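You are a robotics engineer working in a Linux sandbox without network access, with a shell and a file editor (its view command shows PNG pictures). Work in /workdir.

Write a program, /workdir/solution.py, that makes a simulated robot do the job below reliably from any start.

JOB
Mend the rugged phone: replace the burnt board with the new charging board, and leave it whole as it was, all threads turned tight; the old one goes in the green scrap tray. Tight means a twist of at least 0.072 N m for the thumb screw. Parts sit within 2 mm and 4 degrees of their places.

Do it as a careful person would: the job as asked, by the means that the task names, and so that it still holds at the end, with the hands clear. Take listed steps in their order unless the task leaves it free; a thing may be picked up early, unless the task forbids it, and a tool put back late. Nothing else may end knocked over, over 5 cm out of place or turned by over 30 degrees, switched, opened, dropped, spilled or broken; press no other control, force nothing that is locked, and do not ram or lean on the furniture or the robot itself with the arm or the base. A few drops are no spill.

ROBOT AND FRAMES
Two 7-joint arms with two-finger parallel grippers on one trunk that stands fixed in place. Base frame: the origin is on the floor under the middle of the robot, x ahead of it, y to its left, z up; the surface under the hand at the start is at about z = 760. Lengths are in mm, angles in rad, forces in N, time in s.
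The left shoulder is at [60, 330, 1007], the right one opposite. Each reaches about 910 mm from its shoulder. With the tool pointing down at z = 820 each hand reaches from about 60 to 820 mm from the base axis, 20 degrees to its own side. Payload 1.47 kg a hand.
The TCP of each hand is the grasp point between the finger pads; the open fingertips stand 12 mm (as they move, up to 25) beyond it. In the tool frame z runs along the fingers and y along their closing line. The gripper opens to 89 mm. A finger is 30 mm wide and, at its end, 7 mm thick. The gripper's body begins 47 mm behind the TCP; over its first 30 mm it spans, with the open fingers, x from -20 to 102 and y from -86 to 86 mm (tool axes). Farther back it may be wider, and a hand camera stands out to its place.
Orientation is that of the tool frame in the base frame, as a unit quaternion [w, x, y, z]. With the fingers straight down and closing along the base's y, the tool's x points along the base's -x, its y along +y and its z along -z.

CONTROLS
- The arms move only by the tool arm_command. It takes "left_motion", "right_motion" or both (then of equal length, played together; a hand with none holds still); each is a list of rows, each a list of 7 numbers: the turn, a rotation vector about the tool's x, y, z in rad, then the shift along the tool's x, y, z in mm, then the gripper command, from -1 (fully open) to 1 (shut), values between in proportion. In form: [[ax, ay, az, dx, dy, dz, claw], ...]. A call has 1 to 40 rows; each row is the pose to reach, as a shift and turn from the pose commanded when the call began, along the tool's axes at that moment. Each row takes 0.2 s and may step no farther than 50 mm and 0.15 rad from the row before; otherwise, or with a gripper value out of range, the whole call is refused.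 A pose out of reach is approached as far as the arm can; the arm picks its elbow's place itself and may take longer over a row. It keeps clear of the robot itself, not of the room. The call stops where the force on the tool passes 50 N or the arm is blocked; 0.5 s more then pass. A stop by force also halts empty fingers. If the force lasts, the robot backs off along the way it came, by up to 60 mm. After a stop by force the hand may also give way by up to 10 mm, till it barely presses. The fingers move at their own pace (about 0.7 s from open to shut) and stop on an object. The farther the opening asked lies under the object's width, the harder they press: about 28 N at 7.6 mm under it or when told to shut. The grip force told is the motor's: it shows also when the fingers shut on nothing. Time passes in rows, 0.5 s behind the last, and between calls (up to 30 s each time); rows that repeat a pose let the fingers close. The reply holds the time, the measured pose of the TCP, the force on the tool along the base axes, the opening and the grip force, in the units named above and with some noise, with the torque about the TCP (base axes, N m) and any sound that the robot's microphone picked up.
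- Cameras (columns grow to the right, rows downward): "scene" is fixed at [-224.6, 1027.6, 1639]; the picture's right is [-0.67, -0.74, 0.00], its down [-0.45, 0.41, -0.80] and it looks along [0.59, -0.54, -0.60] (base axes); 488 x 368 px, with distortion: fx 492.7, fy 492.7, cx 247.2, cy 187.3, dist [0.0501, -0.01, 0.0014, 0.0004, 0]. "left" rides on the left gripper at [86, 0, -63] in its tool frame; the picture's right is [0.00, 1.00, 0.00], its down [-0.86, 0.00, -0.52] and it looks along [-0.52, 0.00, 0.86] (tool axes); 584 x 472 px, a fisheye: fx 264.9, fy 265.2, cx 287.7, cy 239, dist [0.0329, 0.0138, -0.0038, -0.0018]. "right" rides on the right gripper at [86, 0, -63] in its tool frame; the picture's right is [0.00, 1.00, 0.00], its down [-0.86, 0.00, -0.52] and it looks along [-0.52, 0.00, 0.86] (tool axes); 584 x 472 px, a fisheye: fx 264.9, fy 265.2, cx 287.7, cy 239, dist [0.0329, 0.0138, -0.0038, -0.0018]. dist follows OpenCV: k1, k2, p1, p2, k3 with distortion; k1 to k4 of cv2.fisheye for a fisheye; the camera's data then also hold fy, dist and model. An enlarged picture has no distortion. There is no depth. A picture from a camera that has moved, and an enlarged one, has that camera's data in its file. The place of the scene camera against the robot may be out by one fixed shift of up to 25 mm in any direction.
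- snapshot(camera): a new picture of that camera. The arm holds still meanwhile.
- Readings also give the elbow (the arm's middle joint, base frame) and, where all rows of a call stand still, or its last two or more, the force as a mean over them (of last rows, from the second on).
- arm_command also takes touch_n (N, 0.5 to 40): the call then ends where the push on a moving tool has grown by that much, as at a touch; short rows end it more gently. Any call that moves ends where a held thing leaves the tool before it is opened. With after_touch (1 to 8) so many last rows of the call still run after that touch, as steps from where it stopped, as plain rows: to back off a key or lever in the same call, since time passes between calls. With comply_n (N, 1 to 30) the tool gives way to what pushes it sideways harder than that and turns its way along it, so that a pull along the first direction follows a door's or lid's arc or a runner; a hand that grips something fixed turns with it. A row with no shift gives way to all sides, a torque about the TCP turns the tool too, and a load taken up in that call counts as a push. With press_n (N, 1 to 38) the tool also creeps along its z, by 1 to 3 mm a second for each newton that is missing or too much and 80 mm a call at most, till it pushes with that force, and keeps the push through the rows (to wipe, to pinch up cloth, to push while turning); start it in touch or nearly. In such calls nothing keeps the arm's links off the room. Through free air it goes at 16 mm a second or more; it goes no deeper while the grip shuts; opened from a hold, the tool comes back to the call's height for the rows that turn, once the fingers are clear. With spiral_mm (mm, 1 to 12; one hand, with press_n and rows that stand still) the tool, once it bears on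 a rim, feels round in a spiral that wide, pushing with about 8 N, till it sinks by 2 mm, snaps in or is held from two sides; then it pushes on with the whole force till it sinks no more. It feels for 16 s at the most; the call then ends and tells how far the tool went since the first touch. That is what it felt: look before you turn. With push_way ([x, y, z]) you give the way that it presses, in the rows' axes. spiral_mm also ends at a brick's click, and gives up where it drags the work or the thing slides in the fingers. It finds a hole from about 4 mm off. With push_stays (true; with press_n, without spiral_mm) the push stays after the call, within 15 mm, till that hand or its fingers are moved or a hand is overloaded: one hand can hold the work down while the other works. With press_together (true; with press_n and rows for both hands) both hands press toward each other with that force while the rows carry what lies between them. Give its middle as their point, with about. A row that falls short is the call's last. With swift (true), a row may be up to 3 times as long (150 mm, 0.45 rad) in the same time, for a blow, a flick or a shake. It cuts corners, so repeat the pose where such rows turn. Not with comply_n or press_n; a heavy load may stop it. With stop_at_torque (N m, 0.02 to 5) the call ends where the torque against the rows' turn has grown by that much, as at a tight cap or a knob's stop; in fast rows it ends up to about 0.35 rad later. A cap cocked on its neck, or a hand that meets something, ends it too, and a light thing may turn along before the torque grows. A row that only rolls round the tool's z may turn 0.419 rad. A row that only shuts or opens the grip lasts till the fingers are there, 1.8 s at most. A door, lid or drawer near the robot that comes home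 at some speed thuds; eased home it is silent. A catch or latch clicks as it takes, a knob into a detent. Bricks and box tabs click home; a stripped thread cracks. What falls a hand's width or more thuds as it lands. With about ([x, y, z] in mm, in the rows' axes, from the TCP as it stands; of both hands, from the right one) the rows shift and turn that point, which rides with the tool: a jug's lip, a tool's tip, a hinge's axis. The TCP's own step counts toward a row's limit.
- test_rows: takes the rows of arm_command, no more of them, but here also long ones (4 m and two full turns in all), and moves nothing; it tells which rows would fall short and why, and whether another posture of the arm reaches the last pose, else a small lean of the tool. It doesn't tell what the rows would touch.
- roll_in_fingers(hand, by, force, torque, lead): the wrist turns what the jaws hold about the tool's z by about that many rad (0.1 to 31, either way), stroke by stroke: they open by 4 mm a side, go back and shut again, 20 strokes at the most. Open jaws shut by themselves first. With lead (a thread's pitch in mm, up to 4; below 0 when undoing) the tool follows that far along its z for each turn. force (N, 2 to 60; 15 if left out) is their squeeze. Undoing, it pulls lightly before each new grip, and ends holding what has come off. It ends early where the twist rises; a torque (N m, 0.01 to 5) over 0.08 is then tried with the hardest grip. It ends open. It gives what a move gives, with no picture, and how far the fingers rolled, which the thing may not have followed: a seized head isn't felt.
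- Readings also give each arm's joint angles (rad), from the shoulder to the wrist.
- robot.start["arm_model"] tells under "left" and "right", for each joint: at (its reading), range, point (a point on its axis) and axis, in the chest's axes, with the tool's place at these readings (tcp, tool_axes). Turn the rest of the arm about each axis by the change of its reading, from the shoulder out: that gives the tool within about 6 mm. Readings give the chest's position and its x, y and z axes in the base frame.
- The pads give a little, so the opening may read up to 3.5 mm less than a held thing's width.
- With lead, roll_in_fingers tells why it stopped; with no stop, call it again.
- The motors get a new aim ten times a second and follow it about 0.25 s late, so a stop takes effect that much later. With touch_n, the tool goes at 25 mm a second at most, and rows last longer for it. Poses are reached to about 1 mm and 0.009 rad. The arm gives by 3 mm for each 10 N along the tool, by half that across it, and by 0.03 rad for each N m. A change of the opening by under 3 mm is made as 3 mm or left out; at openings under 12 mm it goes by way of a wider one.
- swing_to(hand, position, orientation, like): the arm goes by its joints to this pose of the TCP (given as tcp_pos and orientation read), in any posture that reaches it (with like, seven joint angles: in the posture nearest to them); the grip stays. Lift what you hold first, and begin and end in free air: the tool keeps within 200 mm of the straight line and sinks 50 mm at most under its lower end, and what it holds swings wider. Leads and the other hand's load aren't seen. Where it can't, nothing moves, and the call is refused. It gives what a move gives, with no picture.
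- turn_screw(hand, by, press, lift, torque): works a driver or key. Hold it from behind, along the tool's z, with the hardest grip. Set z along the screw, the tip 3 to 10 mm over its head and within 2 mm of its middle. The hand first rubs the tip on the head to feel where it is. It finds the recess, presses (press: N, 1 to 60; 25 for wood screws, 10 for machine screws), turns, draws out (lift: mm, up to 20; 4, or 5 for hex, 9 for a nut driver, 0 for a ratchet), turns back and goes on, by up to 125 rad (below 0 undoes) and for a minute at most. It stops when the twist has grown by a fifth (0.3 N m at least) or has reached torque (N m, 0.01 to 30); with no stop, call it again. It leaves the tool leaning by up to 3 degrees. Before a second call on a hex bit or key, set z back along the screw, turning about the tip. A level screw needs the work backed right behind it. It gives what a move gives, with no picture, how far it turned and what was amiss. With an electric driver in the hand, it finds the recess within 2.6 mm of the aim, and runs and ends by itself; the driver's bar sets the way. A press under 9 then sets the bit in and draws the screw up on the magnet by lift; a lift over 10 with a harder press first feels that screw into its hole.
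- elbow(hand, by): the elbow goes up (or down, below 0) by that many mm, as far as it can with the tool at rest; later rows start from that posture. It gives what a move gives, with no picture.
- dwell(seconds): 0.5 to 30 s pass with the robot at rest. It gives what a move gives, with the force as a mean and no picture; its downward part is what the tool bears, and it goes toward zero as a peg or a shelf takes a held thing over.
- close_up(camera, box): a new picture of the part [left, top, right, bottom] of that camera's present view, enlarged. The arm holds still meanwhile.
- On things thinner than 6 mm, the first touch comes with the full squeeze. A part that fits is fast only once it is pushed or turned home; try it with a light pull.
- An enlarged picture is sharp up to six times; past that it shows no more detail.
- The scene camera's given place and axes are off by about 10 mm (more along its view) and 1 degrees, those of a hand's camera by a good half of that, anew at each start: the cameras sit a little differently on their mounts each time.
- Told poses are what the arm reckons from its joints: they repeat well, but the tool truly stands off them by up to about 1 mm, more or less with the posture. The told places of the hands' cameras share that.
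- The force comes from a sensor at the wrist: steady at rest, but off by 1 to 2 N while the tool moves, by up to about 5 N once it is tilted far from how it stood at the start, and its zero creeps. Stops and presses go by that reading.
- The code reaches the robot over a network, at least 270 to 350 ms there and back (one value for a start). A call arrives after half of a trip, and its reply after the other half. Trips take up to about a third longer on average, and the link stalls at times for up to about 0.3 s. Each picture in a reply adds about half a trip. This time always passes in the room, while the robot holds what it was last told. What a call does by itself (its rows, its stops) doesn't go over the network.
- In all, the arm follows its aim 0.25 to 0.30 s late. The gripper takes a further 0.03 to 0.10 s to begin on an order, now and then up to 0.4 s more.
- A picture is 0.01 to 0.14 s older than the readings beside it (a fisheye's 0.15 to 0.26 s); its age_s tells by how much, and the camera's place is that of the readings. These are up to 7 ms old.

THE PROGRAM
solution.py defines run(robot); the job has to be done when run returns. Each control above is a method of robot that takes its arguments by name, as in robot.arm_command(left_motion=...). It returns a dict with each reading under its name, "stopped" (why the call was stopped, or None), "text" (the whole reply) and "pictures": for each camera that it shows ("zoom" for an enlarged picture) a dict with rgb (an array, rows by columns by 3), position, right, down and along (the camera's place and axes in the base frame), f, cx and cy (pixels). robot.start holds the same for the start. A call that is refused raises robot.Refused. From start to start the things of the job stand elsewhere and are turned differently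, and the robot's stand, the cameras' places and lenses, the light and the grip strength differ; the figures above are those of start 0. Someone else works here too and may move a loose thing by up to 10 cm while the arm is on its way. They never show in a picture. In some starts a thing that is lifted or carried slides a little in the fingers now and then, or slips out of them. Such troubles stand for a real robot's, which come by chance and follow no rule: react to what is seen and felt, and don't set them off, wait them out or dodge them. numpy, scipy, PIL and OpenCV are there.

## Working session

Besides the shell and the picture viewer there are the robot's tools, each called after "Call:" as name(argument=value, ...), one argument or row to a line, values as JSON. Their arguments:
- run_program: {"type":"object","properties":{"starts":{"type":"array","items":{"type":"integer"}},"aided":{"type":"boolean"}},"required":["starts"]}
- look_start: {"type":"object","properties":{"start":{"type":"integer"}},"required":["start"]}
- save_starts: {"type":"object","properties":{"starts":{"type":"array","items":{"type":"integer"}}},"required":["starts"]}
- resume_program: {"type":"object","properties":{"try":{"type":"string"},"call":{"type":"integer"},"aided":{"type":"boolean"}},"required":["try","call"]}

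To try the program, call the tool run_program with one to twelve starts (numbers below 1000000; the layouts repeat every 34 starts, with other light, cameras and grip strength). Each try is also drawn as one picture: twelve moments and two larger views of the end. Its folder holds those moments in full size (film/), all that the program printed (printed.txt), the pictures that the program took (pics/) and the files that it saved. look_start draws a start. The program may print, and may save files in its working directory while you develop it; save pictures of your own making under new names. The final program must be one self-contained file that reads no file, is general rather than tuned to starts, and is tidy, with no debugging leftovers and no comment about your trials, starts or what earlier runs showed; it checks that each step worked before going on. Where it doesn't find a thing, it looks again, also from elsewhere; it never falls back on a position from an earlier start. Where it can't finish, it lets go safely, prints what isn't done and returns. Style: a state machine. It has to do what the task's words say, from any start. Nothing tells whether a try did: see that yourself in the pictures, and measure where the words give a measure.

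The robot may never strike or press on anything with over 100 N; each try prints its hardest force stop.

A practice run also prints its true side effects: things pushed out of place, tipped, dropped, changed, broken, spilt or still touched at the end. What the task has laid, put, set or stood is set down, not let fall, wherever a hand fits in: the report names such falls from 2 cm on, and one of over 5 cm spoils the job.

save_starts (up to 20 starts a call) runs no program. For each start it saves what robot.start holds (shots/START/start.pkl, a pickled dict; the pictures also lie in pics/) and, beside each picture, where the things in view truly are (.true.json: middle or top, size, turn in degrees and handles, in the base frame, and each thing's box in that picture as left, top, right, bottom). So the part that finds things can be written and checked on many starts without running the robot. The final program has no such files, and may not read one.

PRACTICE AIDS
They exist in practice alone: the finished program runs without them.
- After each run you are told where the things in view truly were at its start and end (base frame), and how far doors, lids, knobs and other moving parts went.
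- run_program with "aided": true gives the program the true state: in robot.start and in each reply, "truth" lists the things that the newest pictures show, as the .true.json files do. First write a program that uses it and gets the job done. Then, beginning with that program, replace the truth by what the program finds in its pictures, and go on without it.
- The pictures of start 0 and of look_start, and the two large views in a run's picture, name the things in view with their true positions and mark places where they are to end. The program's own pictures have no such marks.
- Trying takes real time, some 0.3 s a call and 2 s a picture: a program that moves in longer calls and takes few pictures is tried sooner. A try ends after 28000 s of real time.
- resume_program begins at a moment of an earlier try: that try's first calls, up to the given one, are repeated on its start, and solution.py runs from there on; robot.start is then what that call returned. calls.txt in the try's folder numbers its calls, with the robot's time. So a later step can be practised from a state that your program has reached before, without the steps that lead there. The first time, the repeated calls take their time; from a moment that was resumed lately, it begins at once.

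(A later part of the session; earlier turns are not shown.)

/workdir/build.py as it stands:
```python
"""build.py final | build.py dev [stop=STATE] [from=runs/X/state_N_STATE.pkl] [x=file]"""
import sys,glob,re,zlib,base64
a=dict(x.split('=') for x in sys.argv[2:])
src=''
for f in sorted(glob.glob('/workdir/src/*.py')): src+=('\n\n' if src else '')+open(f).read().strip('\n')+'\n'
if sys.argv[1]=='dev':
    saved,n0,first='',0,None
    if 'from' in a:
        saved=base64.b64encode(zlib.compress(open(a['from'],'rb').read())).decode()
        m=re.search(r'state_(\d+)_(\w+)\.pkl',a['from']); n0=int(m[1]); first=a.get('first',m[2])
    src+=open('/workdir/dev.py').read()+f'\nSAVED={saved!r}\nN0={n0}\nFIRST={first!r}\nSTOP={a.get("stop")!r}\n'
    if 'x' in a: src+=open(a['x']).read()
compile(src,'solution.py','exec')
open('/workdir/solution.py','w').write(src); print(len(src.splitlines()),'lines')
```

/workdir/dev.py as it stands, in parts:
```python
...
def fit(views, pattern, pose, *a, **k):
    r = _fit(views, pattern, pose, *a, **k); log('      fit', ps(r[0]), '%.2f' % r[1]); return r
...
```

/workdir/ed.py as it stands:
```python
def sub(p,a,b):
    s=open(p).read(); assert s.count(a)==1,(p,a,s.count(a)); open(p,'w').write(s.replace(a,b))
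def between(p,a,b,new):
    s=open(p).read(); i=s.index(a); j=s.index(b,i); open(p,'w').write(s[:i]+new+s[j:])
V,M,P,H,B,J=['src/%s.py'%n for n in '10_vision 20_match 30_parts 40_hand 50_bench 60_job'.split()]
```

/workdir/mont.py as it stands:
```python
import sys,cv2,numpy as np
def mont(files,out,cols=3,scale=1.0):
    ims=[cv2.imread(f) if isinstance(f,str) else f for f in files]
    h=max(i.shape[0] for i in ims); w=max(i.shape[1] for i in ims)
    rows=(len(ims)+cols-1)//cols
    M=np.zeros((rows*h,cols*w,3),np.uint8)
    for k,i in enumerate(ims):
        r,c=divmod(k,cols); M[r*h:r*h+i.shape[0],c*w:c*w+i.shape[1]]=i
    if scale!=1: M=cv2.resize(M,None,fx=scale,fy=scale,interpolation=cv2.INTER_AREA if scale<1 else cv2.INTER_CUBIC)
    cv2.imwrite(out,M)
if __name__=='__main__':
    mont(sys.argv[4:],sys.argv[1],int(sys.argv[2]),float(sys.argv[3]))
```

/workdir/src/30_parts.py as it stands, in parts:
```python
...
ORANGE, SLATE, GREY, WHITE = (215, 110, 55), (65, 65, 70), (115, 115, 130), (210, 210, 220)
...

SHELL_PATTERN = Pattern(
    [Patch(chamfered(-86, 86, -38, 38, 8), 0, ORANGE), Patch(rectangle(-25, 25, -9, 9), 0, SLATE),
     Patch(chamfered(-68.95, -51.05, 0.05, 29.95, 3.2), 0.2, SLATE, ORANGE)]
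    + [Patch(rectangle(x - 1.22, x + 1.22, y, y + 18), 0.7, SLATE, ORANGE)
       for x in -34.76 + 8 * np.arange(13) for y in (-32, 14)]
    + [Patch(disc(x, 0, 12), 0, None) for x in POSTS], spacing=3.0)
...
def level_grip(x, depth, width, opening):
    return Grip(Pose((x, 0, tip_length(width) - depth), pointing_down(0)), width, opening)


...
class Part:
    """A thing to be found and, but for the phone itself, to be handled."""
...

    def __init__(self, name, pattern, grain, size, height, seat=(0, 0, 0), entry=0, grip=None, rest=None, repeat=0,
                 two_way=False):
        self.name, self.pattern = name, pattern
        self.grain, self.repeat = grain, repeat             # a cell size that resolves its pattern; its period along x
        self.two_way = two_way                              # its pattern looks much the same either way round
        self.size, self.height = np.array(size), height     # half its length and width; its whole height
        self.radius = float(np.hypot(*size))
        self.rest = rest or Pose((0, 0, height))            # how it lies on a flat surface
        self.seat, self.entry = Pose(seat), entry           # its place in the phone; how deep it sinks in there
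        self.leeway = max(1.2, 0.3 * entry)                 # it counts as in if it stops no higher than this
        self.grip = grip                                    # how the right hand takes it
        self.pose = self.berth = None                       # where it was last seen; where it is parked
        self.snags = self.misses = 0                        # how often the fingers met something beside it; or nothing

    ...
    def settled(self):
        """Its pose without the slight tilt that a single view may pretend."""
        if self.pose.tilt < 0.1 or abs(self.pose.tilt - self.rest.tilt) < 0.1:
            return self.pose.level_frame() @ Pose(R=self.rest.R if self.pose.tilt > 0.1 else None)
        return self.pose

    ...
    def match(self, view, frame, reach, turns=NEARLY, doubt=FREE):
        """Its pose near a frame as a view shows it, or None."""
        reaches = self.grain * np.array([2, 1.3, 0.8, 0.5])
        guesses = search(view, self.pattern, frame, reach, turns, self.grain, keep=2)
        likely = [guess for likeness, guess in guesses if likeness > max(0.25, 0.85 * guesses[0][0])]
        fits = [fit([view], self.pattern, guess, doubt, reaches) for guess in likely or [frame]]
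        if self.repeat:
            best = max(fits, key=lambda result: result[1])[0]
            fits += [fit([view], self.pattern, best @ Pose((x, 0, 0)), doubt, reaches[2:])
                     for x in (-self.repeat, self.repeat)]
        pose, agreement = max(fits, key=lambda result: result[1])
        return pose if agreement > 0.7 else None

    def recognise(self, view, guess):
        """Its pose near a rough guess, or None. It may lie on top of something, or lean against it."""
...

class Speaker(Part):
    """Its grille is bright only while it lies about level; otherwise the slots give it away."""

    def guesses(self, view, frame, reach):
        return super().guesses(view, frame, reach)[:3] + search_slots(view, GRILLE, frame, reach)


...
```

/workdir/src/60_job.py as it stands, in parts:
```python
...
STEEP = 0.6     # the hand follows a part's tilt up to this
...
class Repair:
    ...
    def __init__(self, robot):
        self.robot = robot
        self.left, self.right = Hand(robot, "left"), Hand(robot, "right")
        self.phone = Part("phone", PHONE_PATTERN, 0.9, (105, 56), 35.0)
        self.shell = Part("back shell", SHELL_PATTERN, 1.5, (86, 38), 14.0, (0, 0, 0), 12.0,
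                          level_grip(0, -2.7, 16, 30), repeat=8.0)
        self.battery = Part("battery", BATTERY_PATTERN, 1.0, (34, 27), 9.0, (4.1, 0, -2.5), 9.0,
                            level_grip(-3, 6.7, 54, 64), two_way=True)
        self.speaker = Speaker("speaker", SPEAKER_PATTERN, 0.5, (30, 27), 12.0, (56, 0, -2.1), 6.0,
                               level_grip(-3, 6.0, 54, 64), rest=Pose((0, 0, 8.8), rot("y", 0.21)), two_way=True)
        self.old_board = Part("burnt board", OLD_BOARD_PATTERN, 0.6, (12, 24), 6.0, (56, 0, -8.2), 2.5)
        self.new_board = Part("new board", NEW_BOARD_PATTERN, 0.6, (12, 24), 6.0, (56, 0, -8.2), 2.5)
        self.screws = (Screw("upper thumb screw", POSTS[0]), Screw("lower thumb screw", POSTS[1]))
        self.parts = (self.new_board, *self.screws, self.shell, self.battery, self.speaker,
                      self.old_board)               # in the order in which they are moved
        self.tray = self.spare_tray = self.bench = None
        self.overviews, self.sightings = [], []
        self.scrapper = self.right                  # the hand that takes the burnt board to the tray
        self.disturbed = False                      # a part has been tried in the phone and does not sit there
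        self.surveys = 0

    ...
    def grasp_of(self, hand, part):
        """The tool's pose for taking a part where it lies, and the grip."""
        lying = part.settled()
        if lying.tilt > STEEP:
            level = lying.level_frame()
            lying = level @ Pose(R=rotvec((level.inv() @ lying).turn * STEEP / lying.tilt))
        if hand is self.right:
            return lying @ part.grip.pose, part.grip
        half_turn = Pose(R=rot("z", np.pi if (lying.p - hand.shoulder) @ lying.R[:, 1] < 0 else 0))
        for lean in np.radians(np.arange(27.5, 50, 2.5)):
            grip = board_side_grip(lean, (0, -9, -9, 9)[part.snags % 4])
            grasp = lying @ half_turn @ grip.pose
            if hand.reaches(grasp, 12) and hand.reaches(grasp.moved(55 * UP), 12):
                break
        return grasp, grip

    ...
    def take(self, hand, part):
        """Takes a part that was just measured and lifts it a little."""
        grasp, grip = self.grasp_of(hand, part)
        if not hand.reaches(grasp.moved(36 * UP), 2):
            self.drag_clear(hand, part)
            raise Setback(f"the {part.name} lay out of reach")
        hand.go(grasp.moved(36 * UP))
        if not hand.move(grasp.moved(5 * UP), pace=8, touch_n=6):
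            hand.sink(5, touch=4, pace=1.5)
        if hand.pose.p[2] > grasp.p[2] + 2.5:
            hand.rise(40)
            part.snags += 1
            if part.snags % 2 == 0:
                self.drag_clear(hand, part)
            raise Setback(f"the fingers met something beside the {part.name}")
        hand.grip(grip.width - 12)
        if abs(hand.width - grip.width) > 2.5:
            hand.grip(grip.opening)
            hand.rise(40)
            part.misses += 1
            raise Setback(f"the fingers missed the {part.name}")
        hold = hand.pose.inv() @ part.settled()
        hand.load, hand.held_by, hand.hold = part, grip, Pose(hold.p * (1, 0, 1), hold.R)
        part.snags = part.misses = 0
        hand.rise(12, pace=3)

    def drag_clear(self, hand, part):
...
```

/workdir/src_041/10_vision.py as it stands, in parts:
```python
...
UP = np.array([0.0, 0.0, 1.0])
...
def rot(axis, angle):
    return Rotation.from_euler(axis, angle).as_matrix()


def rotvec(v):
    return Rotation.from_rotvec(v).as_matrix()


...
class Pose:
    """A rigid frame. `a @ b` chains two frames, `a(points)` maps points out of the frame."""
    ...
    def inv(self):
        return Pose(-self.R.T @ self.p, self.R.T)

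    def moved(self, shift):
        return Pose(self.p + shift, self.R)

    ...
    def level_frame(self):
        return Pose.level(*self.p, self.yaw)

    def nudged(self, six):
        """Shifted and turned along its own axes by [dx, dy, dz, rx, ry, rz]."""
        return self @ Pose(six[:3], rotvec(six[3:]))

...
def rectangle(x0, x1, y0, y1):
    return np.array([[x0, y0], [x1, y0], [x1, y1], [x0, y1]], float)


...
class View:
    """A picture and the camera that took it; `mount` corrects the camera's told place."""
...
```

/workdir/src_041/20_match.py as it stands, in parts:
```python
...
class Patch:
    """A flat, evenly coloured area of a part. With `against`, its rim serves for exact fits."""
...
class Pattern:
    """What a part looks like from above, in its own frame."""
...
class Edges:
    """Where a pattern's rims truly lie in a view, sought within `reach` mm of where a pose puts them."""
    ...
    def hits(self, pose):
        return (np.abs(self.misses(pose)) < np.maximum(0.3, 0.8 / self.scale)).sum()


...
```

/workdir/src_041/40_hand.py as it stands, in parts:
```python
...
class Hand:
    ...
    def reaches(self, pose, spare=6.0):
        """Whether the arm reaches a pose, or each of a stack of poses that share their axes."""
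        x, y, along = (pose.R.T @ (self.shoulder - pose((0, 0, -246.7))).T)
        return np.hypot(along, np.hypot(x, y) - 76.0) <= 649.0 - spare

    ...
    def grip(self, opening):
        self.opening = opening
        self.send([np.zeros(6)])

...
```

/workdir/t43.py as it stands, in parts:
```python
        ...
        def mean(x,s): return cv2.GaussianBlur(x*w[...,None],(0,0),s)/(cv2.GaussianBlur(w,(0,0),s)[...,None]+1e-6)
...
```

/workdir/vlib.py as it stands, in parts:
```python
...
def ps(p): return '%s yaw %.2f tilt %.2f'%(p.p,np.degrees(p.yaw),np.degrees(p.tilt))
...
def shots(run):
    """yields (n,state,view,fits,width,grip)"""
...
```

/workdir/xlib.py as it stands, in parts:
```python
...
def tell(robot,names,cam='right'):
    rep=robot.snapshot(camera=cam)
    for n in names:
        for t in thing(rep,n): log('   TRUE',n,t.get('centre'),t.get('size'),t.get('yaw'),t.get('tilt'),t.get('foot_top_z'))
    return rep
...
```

```bash
cd /workdir; cat > e1.py <<'EOF'
from ed import *
sub(P, '''        if self.repeat:
            best = max(fits, key=lambda result: result[1])[0]
            fits += [fit([view], self.pattern, best @ Pose((x, 0, 0)), doubt, reaches[2:])
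                     for x in (-self.repeat, self.repeat)]
        pose, agreement = max(fits, key=lambda result: result[1])
        return pose if agreement > 0.7 else None
''', '''        pose, agreement = self.best_fit(view, fits, doubt)
        return pose if agreement > 0.7 else None

    def best_fit(self, view, fits, doubt):
        return max(fits, key=lambda result: result[1])
''')
sub(P, '''class Speaker(Part):''', '''class Shell(Part):
    """Its stripes look alike when shifted by one or turned end for end; their ends and the camera window tell."""

    def best_fit(self, view, fits, doubt):
        pose = super().best_fit(view, fits, doubt)[0]
        shifted = [fit([view], self.pattern, pose @ Pose((x, 0, 0)), doubt, (1.2, 0.75)) for x in (-8, 8)]
        pose, agreement = super().best_fit(view, fits + shifted, doubt)
        turned = pose @ Pose((2 * STRIPES.mean(), 0, 0), rot("z", np.pi))
        return (turned if self.support(view, turned) > self.support(view, pose) + 12 else pose), agreement

    def support(self, view, pose):
        """How many more of its rim points a view bears out than not."""
        edges = Edges(view, self.pattern, pose, 0.75)
        return 2 * edges.hits(pose) - edges.visible.sum()


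class Speaker(Part):''')
sub(P, '''SHELL_PATTERN = Pattern(''', '''STRIPES = -34.76 + 8 * np.arange(13)
SHELL_PATTERN = Pattern(''')
sub(P, '''    + [Patch(rectangle(x - 1.22, x + 1.22, y, y + 18), 0.7, SLATE, ORANGE)
       for x in -34.76 + 8 * np.arange(13) for y in (-32, 14)]''', '''    + [Patch(rectangle(x - 1.22, x + 1.22, y, y + 18), 0.7, SLATE, ORANGE) for x in STRIPES for y in (-32, 14)]''')
sub(P, '''entry=0, grip=None, rest=None, repeat=0,
                 two_way=False):
        self.name, self.pattern = name, pattern
        self.grain, self.repeat = grain, repeat             # a cell size that resolves its pattern; its period along x
''', '''entry=0, grip=None, rest=None,
                 two_way=False):
        self.name, self.pattern = name, pattern
        self.grain = grain                                  # a cell size that resolves its pattern
''')
sub(J, '''        self.shell = Part("back shell", SHELL_PATTERN, 1.5, (86, 38), 14.0, (0, 0, 0), 12.0,
                          level_grip(0, -2.7, 16, 30), repeat=8.0)''', '''        self.shell = Shell("back shell", SHELL_PATTERN, 1.5, (86, 38), 14.0, (0, 0, 0), 12.0,
                           level_grip(0, -2.7, 16, 30))''')
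sub(V, '''    def nudged(self, six):''', '''    def tilted_at_most(self, limit):
        level = self.level_frame()
        return level @ Pose(R=rotvec((level.inv() @ self).turn * limit / max(self.tilt, limit)))

    def nudged(self, six):''')
sub(J, '''        lying = part.settled()
        if lying.tilt > STEEP:
            level = lying.level_frame()
            lying = level @ Pose(R=rotvec((level.inv() @ lying).turn * STEEP / lying.tilt))
        if hand is self.right:
            return lying @ part.grip.pose, part.grip
''', '''        lying = part.settled().tilted_at_most(STEEP)
        if hand is self.right:
            grasps = [lying.tilted_at_most(limit) @ part.grip.pose for limit in (STEEP, 0.4, 0.25, 0.1)]
            return next((grasp for grasp in grasps if hand.reaches(grasp.moved(36 * UP), 2)), grasps[0]), part.grip
''')
sub(J, '''        hold = hand.pose.inv() @ part.settled()
        hand.load, hand.held_by, hand.hold = part, grip, Pose(hold.p * (1, 0, 1), hold.R)
''', '''        hold = hand.pose.inv() @ part.settled()
        across = hold.R @ grip.pose.R[:, 1]
        squared = rotvec(np.cross(across, (0, np.sign(across[1]), 0))) @ hold.R     # the jaws centre and square it
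        hand.load, hand.held_by, hand.hold = part, grip, Pose(hold.p * (1, 0, 1), squared)
''')
EOF
python3 e1.py; python3 build.py final; python3 lint.py | grep -v UNUSED; cat > t68.py <<'EOF'
from vlib import *
sh=Shell("back shell", SHELL_PATTERN, 1.5, (86, 38), 14.0); sh.pose=Pose()
for run,ns in (('044_start104',(377,386,402,411,344)),('037_start135',(22,25))):
  for n,st,mk,fits,w in shots(run):
    if n in ns:
        p,t,a=max(fits,key=lambda f:f[2]); v=mk()
        if st in('SURVEY','CALIBRATE'): v=View(v.picture,Pose(),v.tool,v.width)
        q=sh.match(v,p,6) if t<8 else sh.recognise(v,p); print(n,ps(p),'->',q and ps(q), sh.support(v,q))
p=Pose((1,2,3),rot('z',1)@rot('x',.5)@rot('y',.6))
for l in (1,.6,.3,.1): print(ps(p),ps(p.tilted_at_most(l)))
print(np.abs(p.tilted_at_most(1).R-p.R).max())
EOF
python3 t68.py
```

```text
1921 lines
LOCAL best_fit doubt
LOCAL best_fit view
ATTR never read {'back_to'}
UNDEFINED set()
344 [650.92 -28.53 795.  ] yaw -115.73 tilt 0.00 -> [650.92 -28.54 795.  ] yaw -115.73 tilt 18.81 378
377 [ 656.78 -100.42  784.23] yaw 61.82 tilt 0.00 -> [673.06 -70.02 784.11] yaw -118.17 tilt 17.08 300
386 [ 702.37 -118.01  854.63] yaw 67.60 tilt 0.00 -> [712.46 -93.53 854.77] yaw -112.40 tilt 0.52 126
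402 [ 702.24 -117.64  773.74] yaw 67.34 tilt 0.00 -> [712.44 -93.2  773.76] yaw -112.66 tilt 0.15 296
411 [622.61  -0.41 853.71] yaw -110.06 tilt 0.00 -> [613.53 -25.29 853.83] yaw 69.95 tilt 0.28 119
22 [ 600.73 -243.68  796.53] yaw -50.02 tilt 0.00 -> [ 597.73 -236.01  807.61] yaw -50.03 tilt 0.63 290
25 [ 604.59 -243.36  796.25] yaw -50.03 tilt 0.00 -> [ 598.08 -234.98  807.73] yaw -50.01 tilt 0.49 286
[1. 2. 3.] yaw 75.45 tilt 43.59 [1. 2. 3.] yaw 75.45 tilt 43.59
[1. 2. 3.] yaw 75.45 tilt 43.59 [1. 2. 3.] yaw 73.86 tilt 34.39
[1. 2. 3.] yaw 75.45 tilt 43.59 [1. 2. 3.] yaw 73.31 tilt 17.20
[1. 2. 3.] yaw 75.45 tilt 43.59 [1. 2. 3.] yaw 74.46 tilt 5.74
2.220446049250313e-16
```

```bash
cd /workdir; cat > e1.py <<'EOF'
from ed import *
sub(P, '''    def best_fit(self, view, fits, doubt):
        return max(''', '''    def best_fit(self, view, fits, doubt):
        """The best of some (pose, agreement) pairs."""
        return max(''')
EOF
python3 e1.py; sed -n '76,$p' src/10_vision.py; cat src/50_bench.py; sed -n 134,157p src/20_match.py
```

```text
        return float(np.arccos(np.clip(abs(self.R[2, 2]), 0, 1)))

    @property
    def turn(self):
        return Rotation.from_matrix(self.R).as_rotvec()

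    @property
    def angle(self):
        return float(np.linalg.norm(self.turn))


def rectangle(x0, x1, y0, y1):
    return np.array([[x0, y0], [x1, y0], [x1, y1], [x0, y1]], float)


def chamfered(x0, x1, y0, y1, cut):
    return np.array([[x0, y0 + cut], [x0 + cut, y0], [x1 - cut, y0], [x1, y0 + cut],
                     [x1, y1 - cut], [x1 - cut, y1], [x0 + cut, y1], [x0, y1 - cut]], float)


def disc(x, y, radius, corners=20):
    a = np.arange(corners) * 2 * np.pi / corners
    return np.c_[x + radius * np.cos(a), y + radius * np.sin(a)]


def raised(outline, z):
    return np.c_[outline, np.full(len(outline), z)]


# ---------------------------------------------------------------- pictures

class View:
    """A picture and the camera that took it; `mount` corrects the camera's told place."""

    def __init__(self, picture, mount=None, tool=None, width=OPEN):
        self.picture, self.tool, self.width = picture, tool, width
        self.rgb = np.asarray(picture["rgb"], np.float32)
        u, _, vt = np.linalg.svd(np.column_stack([picture[k] for k in ("right", "down", "along")]))
        self.told = Pose(picture["position"], u @ vt)
        self.camera = self.told @ (mount or Pose())

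    def project(self, points, camera=None):
        x, y, z = np.atleast_2d((camera or self.camera).inv()(points)).T
        pic = self.picture
        if pic.get("model") == "fisheye":
            r = np.hypot(x, y) + 1e-9
            t = np.arctan2(r, z)
            scale = t * np.polyval([*pic["dist"][3::-1], 1], t * t) / r
        else:
            scale = 1 / np.maximum(z, 1e-3)
        return np.c_[pic["cx"] + pic["f"] * x * scale, pic["cy"] + pic.get("fy", pic["f"]) * y * scale]

    def inside(self, uv, margin=1):
        rows, columns = self.rgb.shape[:2]
        return ((uv[..., 0] >= margin) & (uv[..., 0] < columns - 1 - margin)
                & (uv[..., 1] >= margin) & (uv[..., 1] < rows - 1 - margin))

    def behind(self, frame, corners, points):
        """Which points a box covers that is given by two opposite corners in a frame."""
        eye = frame.inv()(self.camera.p)
        hits = (np.array(corners)[:, None] - eye) / (frame.inv()(points) - eye + 1e-9)
        enter, leave = hits.min(0).max(1), hits.max(0).min(1)
        return (enter < leave) & (enter < 1)

    def hidden(self, points, margin=0.0):
        """Which points the hand's own fingers cover."""
        finger = np.array([[-16, self.width / 2 - 0.5, -50], [16, self.width / 2 + 14, tip_length(self.width) + 1]])
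        finger += [[-margin], [margin]]
        return np.any([self.behind(self.tool, finger * (1, side, 1), points) for side in (-1, 1)], axis=0)

    def at_height(self, point, z):
        """Where the line of sight to a point passes a height."""
        ray = point - self.camera.p
        return point + ray * (z - point[2]) / ray[2]

    def pixels_per_mm(self, point):
        return self.picture["f"] / np.linalg.norm(point - self.camera.p)

    def plan(self, frame, half_x, half_y, step):
        return Plan(self, frame, half_x, half_y, step)


class Plan:
    """A view resampled onto the x-y plane of a frame: columns run along x, rows along y."""

    def __init__(self, view, frame, half_x, half_y, step):
        self.frame, self.step = frame, step
        self.middle = np.array([round(half_x / step), round(half_y / step)])
        columns, rows = np.meshgrid(np.arange(2 * self.middle[0] + 1), np.arange(2 * self.middle[1] + 1))
        self.points = self.point(np.c_[columns.ravel(), rows.ravel()]).reshape(*rows.shape, 3)
        uv = view.project(self.points.reshape(-1, 3)).reshape(*rows.shape, 2).astype(np.float32)
        rgb = view.rgb
        blur = 0.4 * step * view.pixels_per_mm(frame.p)
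        if blur > 0.5:
            rgb = cv2.GaussianBlur(rgb, (0, 0), blur)
        self.rgb = cv2.remap(rgb, uv[..., 0], uv[..., 1], cv2.INTER_LINEAR, borderMode=cv2.BORDER_REPLICATE)
        self.seen = view.inside(uv)

    def point(self, cells):
        return self.frame(raised((np.atleast_2d(cells) - self.middle) * self.step, 0))

    def cell(self, points):
        return np.atleast_2d(self.frame.inv()(points))[:, :2] / self.step + self.middle
# ---------------------------------------------------------------- the bench

TRAY_RIM, TRAY_FLOOR = TABLE + 24.0, TABLE + 4.0
TRAY_SIZE, TRAY_ROOM = np.array([65.0, 50.0]), np.array([58.0, 43.0])     # half its length and width, outside and in


def gaps(pose, half, point):
    """How far a point lies outside a rectangle, along each of its sides."""
    return np.abs(pose.inv()(point)[:2]) - half


def find_tray(view, around, reach):
    """The scrap tray's pose at the height of its rim, long side along x, or None."""
    plan = view.plan(Pose((*around[:2], TRAY_RIM)), reach + 85, reach + 85, 2.0)
    r, g, b = np.moveaxis(cv2.GaussianBlur(plan.rgb, (0, 0), 1) + 3, 2, 0)
    green = plan.seen & (g > r) & (g > b) & (r + b < 1.58 * g) & (b > 0.42 * g)
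    green = ndimage.binary_opening(ndimage.binary_fill_holes(ndimage.binary_closing(green)), iterations=3)
    labels, count = ndimage.label(green)
    for label in range(1, count + 1):
        cells = np.argwhere(labels == label)[:, ::-1].astype(np.float32)
        middle, (a, b), angle = cv2.minAreaRect(cells)
        if 105 < 2 * max(a, b) < 155 and 78 < 2 * min(a, b) < 120 and len(cells) > 0.6 * a * b:
            return Pose(plan.point(middle)[0], rot("z", np.radians(angle + (0 if a > b else 90))))
    return None


def off_path(points, start, end):
    """How far points lie from straight paths, as seen from above."""
    way, to_points = (end - start)[..., :2], (points - start)[..., :2]
    share = np.clip((to_points * way).sum(-1) / ((way * way).sum(-1) + 1e-6), 0, 1)
    return np.linalg.norm(to_points - share[..., None] * way, axis=-1)


def peril(part, start, end, other, place):
    """How bad it is that a part is carried past another one, onto which it might fall."""
    return other.frailty * np.clip(part.radius + other.radius + 30 - off_path(place, start, end), 0, 60)


def unlikeness(a, b, both):
    """How far each cell's shade in one plan lies outside those round it in another, whatever their exposure."""
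    weight = both.astype(np.float32)
    exposure = cv2.GaussianBlur((a - b) * weight[..., None], (0, 0), 6)
    b = b + exposure / (cv2.GaussianBlur(weight, (0, 0), 6)[..., None] + 1e-6)
    near = cv2.getStructuringElement(cv2.MORPH_CROSS, (3, 3))
    outside = [a - cv2.dilate(b, near), cv2.erode(b, near) - a, b - cv2.dilate(a, near), cv2.erode(a, near) - b]
    return np.where(both, np.maximum(np.max(outside, axis=(0, 3)), 0), -1)


class Bench:
    """A map of the table top. A place counts as bare where it looks the same from different viewpoints."""

    STEP, DEPTH = 4.0, 272.0    # its cells' size; how far in from the table's front edge it is meant for parking

    def __init__(self, views, phone, boxes):
        """`boxes` are the things known to stand there, as (pose of the top, half sizes)."""
        plans = [view.plan(Pose((phone.p[0], -270, TABLE)), 280, 560, self.STEP) for view in views]
        self.points = plans[0].points
        seen = [plan.seen & self.in_sight(view, boxes) for view, plan in zip(views, plans)]
        shades = [np.log(cv2.GaussianBlur(plan.rgb + plan.rgb.max(2, keepdims=True), (0, 0), 0.7) + 50)
                  for plan in plans]
        self.front = self.front_edge(shades, seen, phone)
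        self.on_table = self.points[..., 0] > self.front + 8
        unlike = np.max([unlikeness(shades[a], shades[b], seen[a] & seen[b] & self.on_table)
                         for a, b in combinations(range(len(views)), 2)], axis=0)
        labels, _ = ndimage.label(ndimage.binary_opening(unlike > 0.08), np.ones((3, 3)))
        self.raised = (labels > 0) & (np.bincount(labels.ravel())[labels] > 24)
        solid = ndimage.binary_fill_holes(ndimage.binary_closing(self.raised, iterations=3))
        self.bare = (unlike >= 0) & ~solid & (self.points[..., 0] < self.front + self.DEPTH)
        slopes = [np.linalg.norm(np.gradient(shade, axis=(0, 1)), axis=(0, 3)) for shade in shades]
        self.plain = np.sum(np.multiply(slopes, seen), axis=0) < 0.15 * np.sum(seen, axis=0)
        self.refusals = 0

    def in_sight(self, view, boxes):
        points, eye = self.points.reshape(-1, 3), view.camera.p
        clear = ~view.hidden(points, 4) & (np.linalg.norm(points - eye, axis=1) < 1.9 * (eye[2] - TABLE))
        for pose, (x, y) in boxes:
            clear &= ~view.behind(pose, [[-x - 6, -y - 6, -50], [x + 6, y + 6, 0]], points)
        return clear.reshape(self.points.shape[:2])

    def front_edge(self, shades, seen, phone):
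        """The x of the table's front edge: the strongest long line between the robot and the phone."""
        steps = np.concatenate([np.linalg.norm(np.gradient(shade, axis=1), axis=2)[known.any(1)]
                                * known[known.any(1)] for shade, known in zip(shades, seen)])
        xs = self.points[0, :, 0]
        return xs[np.argmax(np.where(xs < phone.p[0] - 50, np.percentile(steps, 55, axis=0), 0))]

    def covered(self, pose, half):
        """The cells under a rectangle."""
        return (np.abs(pose.level_frame().inv()(self.points)[..., :2]) < half).all(2)

    def rule_out(self, point):
        """Marks a place where a part could not be set down."""
        self.refusals += 1
        self.bare &= ~self.covered(Pose(point), (30, 30))

    def spots(self, half, yaw, taken):
        """Which places are free for a rectangle, and how good each is: bare, plain and roomy ones are best."""
        free = self.on_table.copy()
        for pose, size in taken:
            free &= ~self.covered(pose, size)
        span = int(np.hypot(*half) / self.STEP) + 1
        cells = np.dstack(np.meshgrid(*[self.STEP * np.arange(-span, span + 1)] * 2))
        shape = (np.abs(cells @ rot("z", yaw)[:2, :2]) <= half).all(2).astype(np.float32)
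        blocked, doubtful, patterned = (
            np.abs(np.round(shape.sum() - cv2.filter2D(mask * 1.0, -1, shape, borderType=cv2.BORDER_CONSTANT)))
            for mask in (free, self.bare, self.plain))
        room = ndimage.distance_transform_edt(blocked + doubtful == 0) * self.STEP
        return blocked == 0, 9 * np.minimum(room, 20) - 30 * np.sqrt(patterned.clip(0, 12)) - 150 * np.sqrt(doubtful)

    def edge_spot(self, near, shoulder, taken):
        """The best place close to the front edge for a hand that lies flat, its wrist not too near the shoulder."""
        free, merit = self.spots((32, 70), 0, taken)
        x, y, _ = np.moveaxis(self.points, 2, 0)
        free &= (x < self.front + 50) & (y < 0) & (np.hypot(x - 270 - shoulder[0], y - shoulder[1]) > 195)
        if not free.any():
            raise Setback("there is no room at the table's edge")
        return self.points[free][np.argmax((merit - np.abs(y - near[1]) + x)[free])]

    def clutter_from(self, start):
        """How many mm of the straight way from a point to each place lead over raised things."""
        ways = np.linspace(start, self.points, 20)
        cells = ((ways - self.points[0, 0]) / self.STEP)[..., 1::-1]
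        share = ndimage.map_coordinates(self.raised * 1.0, np.moveaxis(cells, 3, 0), order=0).mean(0)
        return share * np.linalg.norm(self.points - start, axis=2)

    def crosses_clutter(self, start, end, radius, known):
        """Whether something of unknown height stands within a radius of a straight path."""
        clutter = self.raised.copy()
        for pose, size in known:
            clutter &= ~self.covered(pose, np.add(size, 45))
        return bool((off_path(self.points[clutter], start, end) < radius).any())
        return self.plan.cell(eye + scale[:, None] * (points - eye)) / 2

    def best_place(self, points, ways):
        """Where a drawing agrees best, as (likeness, point on its line of sight). Each direction has to agree."""
        cells = self.cells(points)
        x, y = (self.cells(points + 0.1 * ways) - cells).T
        kinds = np.where(ways.any(1), np.round(np.arctan2(y, x) * self.WAYS / np.pi) % self.WAYS, self.WAYS).astype(int)
        size, sums = 2 * self.span + 1, np.zeros((5, *self.metal.shape), np.float32)
        for kind, (x, y) in zip(kinds, np.clip(np.round(cells).astype(int) - self.span, 0, 2 * self.rim)):
            sums[kind // 3] += self.maps[kind, y:y + size, x:x + size]
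        worst = (sums[:4] / np.float32(np.bincount(kinds // 3, minlength=4)[:4, None, None] + 4)).min(0)
        _, likeness, _, cell = cv2.minMaxLoc((sums.sum(0) / (120 * len(kinds)) ** 0.5 + 0.3 * worst) * self.metal)
        return likeness, self.plan.point(2 * np.add(cell, self.rim))[0]


def peaks(scores, count, apart):
    """The highest scores and their (column, row), some cells apart."""
    scores = scores.astype(np.float32)
    for _ in range(count):
        _, score, _, cell = cv2.minMaxLoc(scores)
        yield score, cell
        cv2.circle(scores, cell, int(apart), -1, -1)
```

```bash
cd /workdir; python3 build.py final; python3 lint.py | grep -v UNUSED; rm -rf src_045; cp -r src src_045; cp solution.py solution_045.py
```

```text
1922 lines
LOCAL best_fit doubt
LOCAL best_fit view
ATTR never read {'back_to'}
UNDEFINED set()
```

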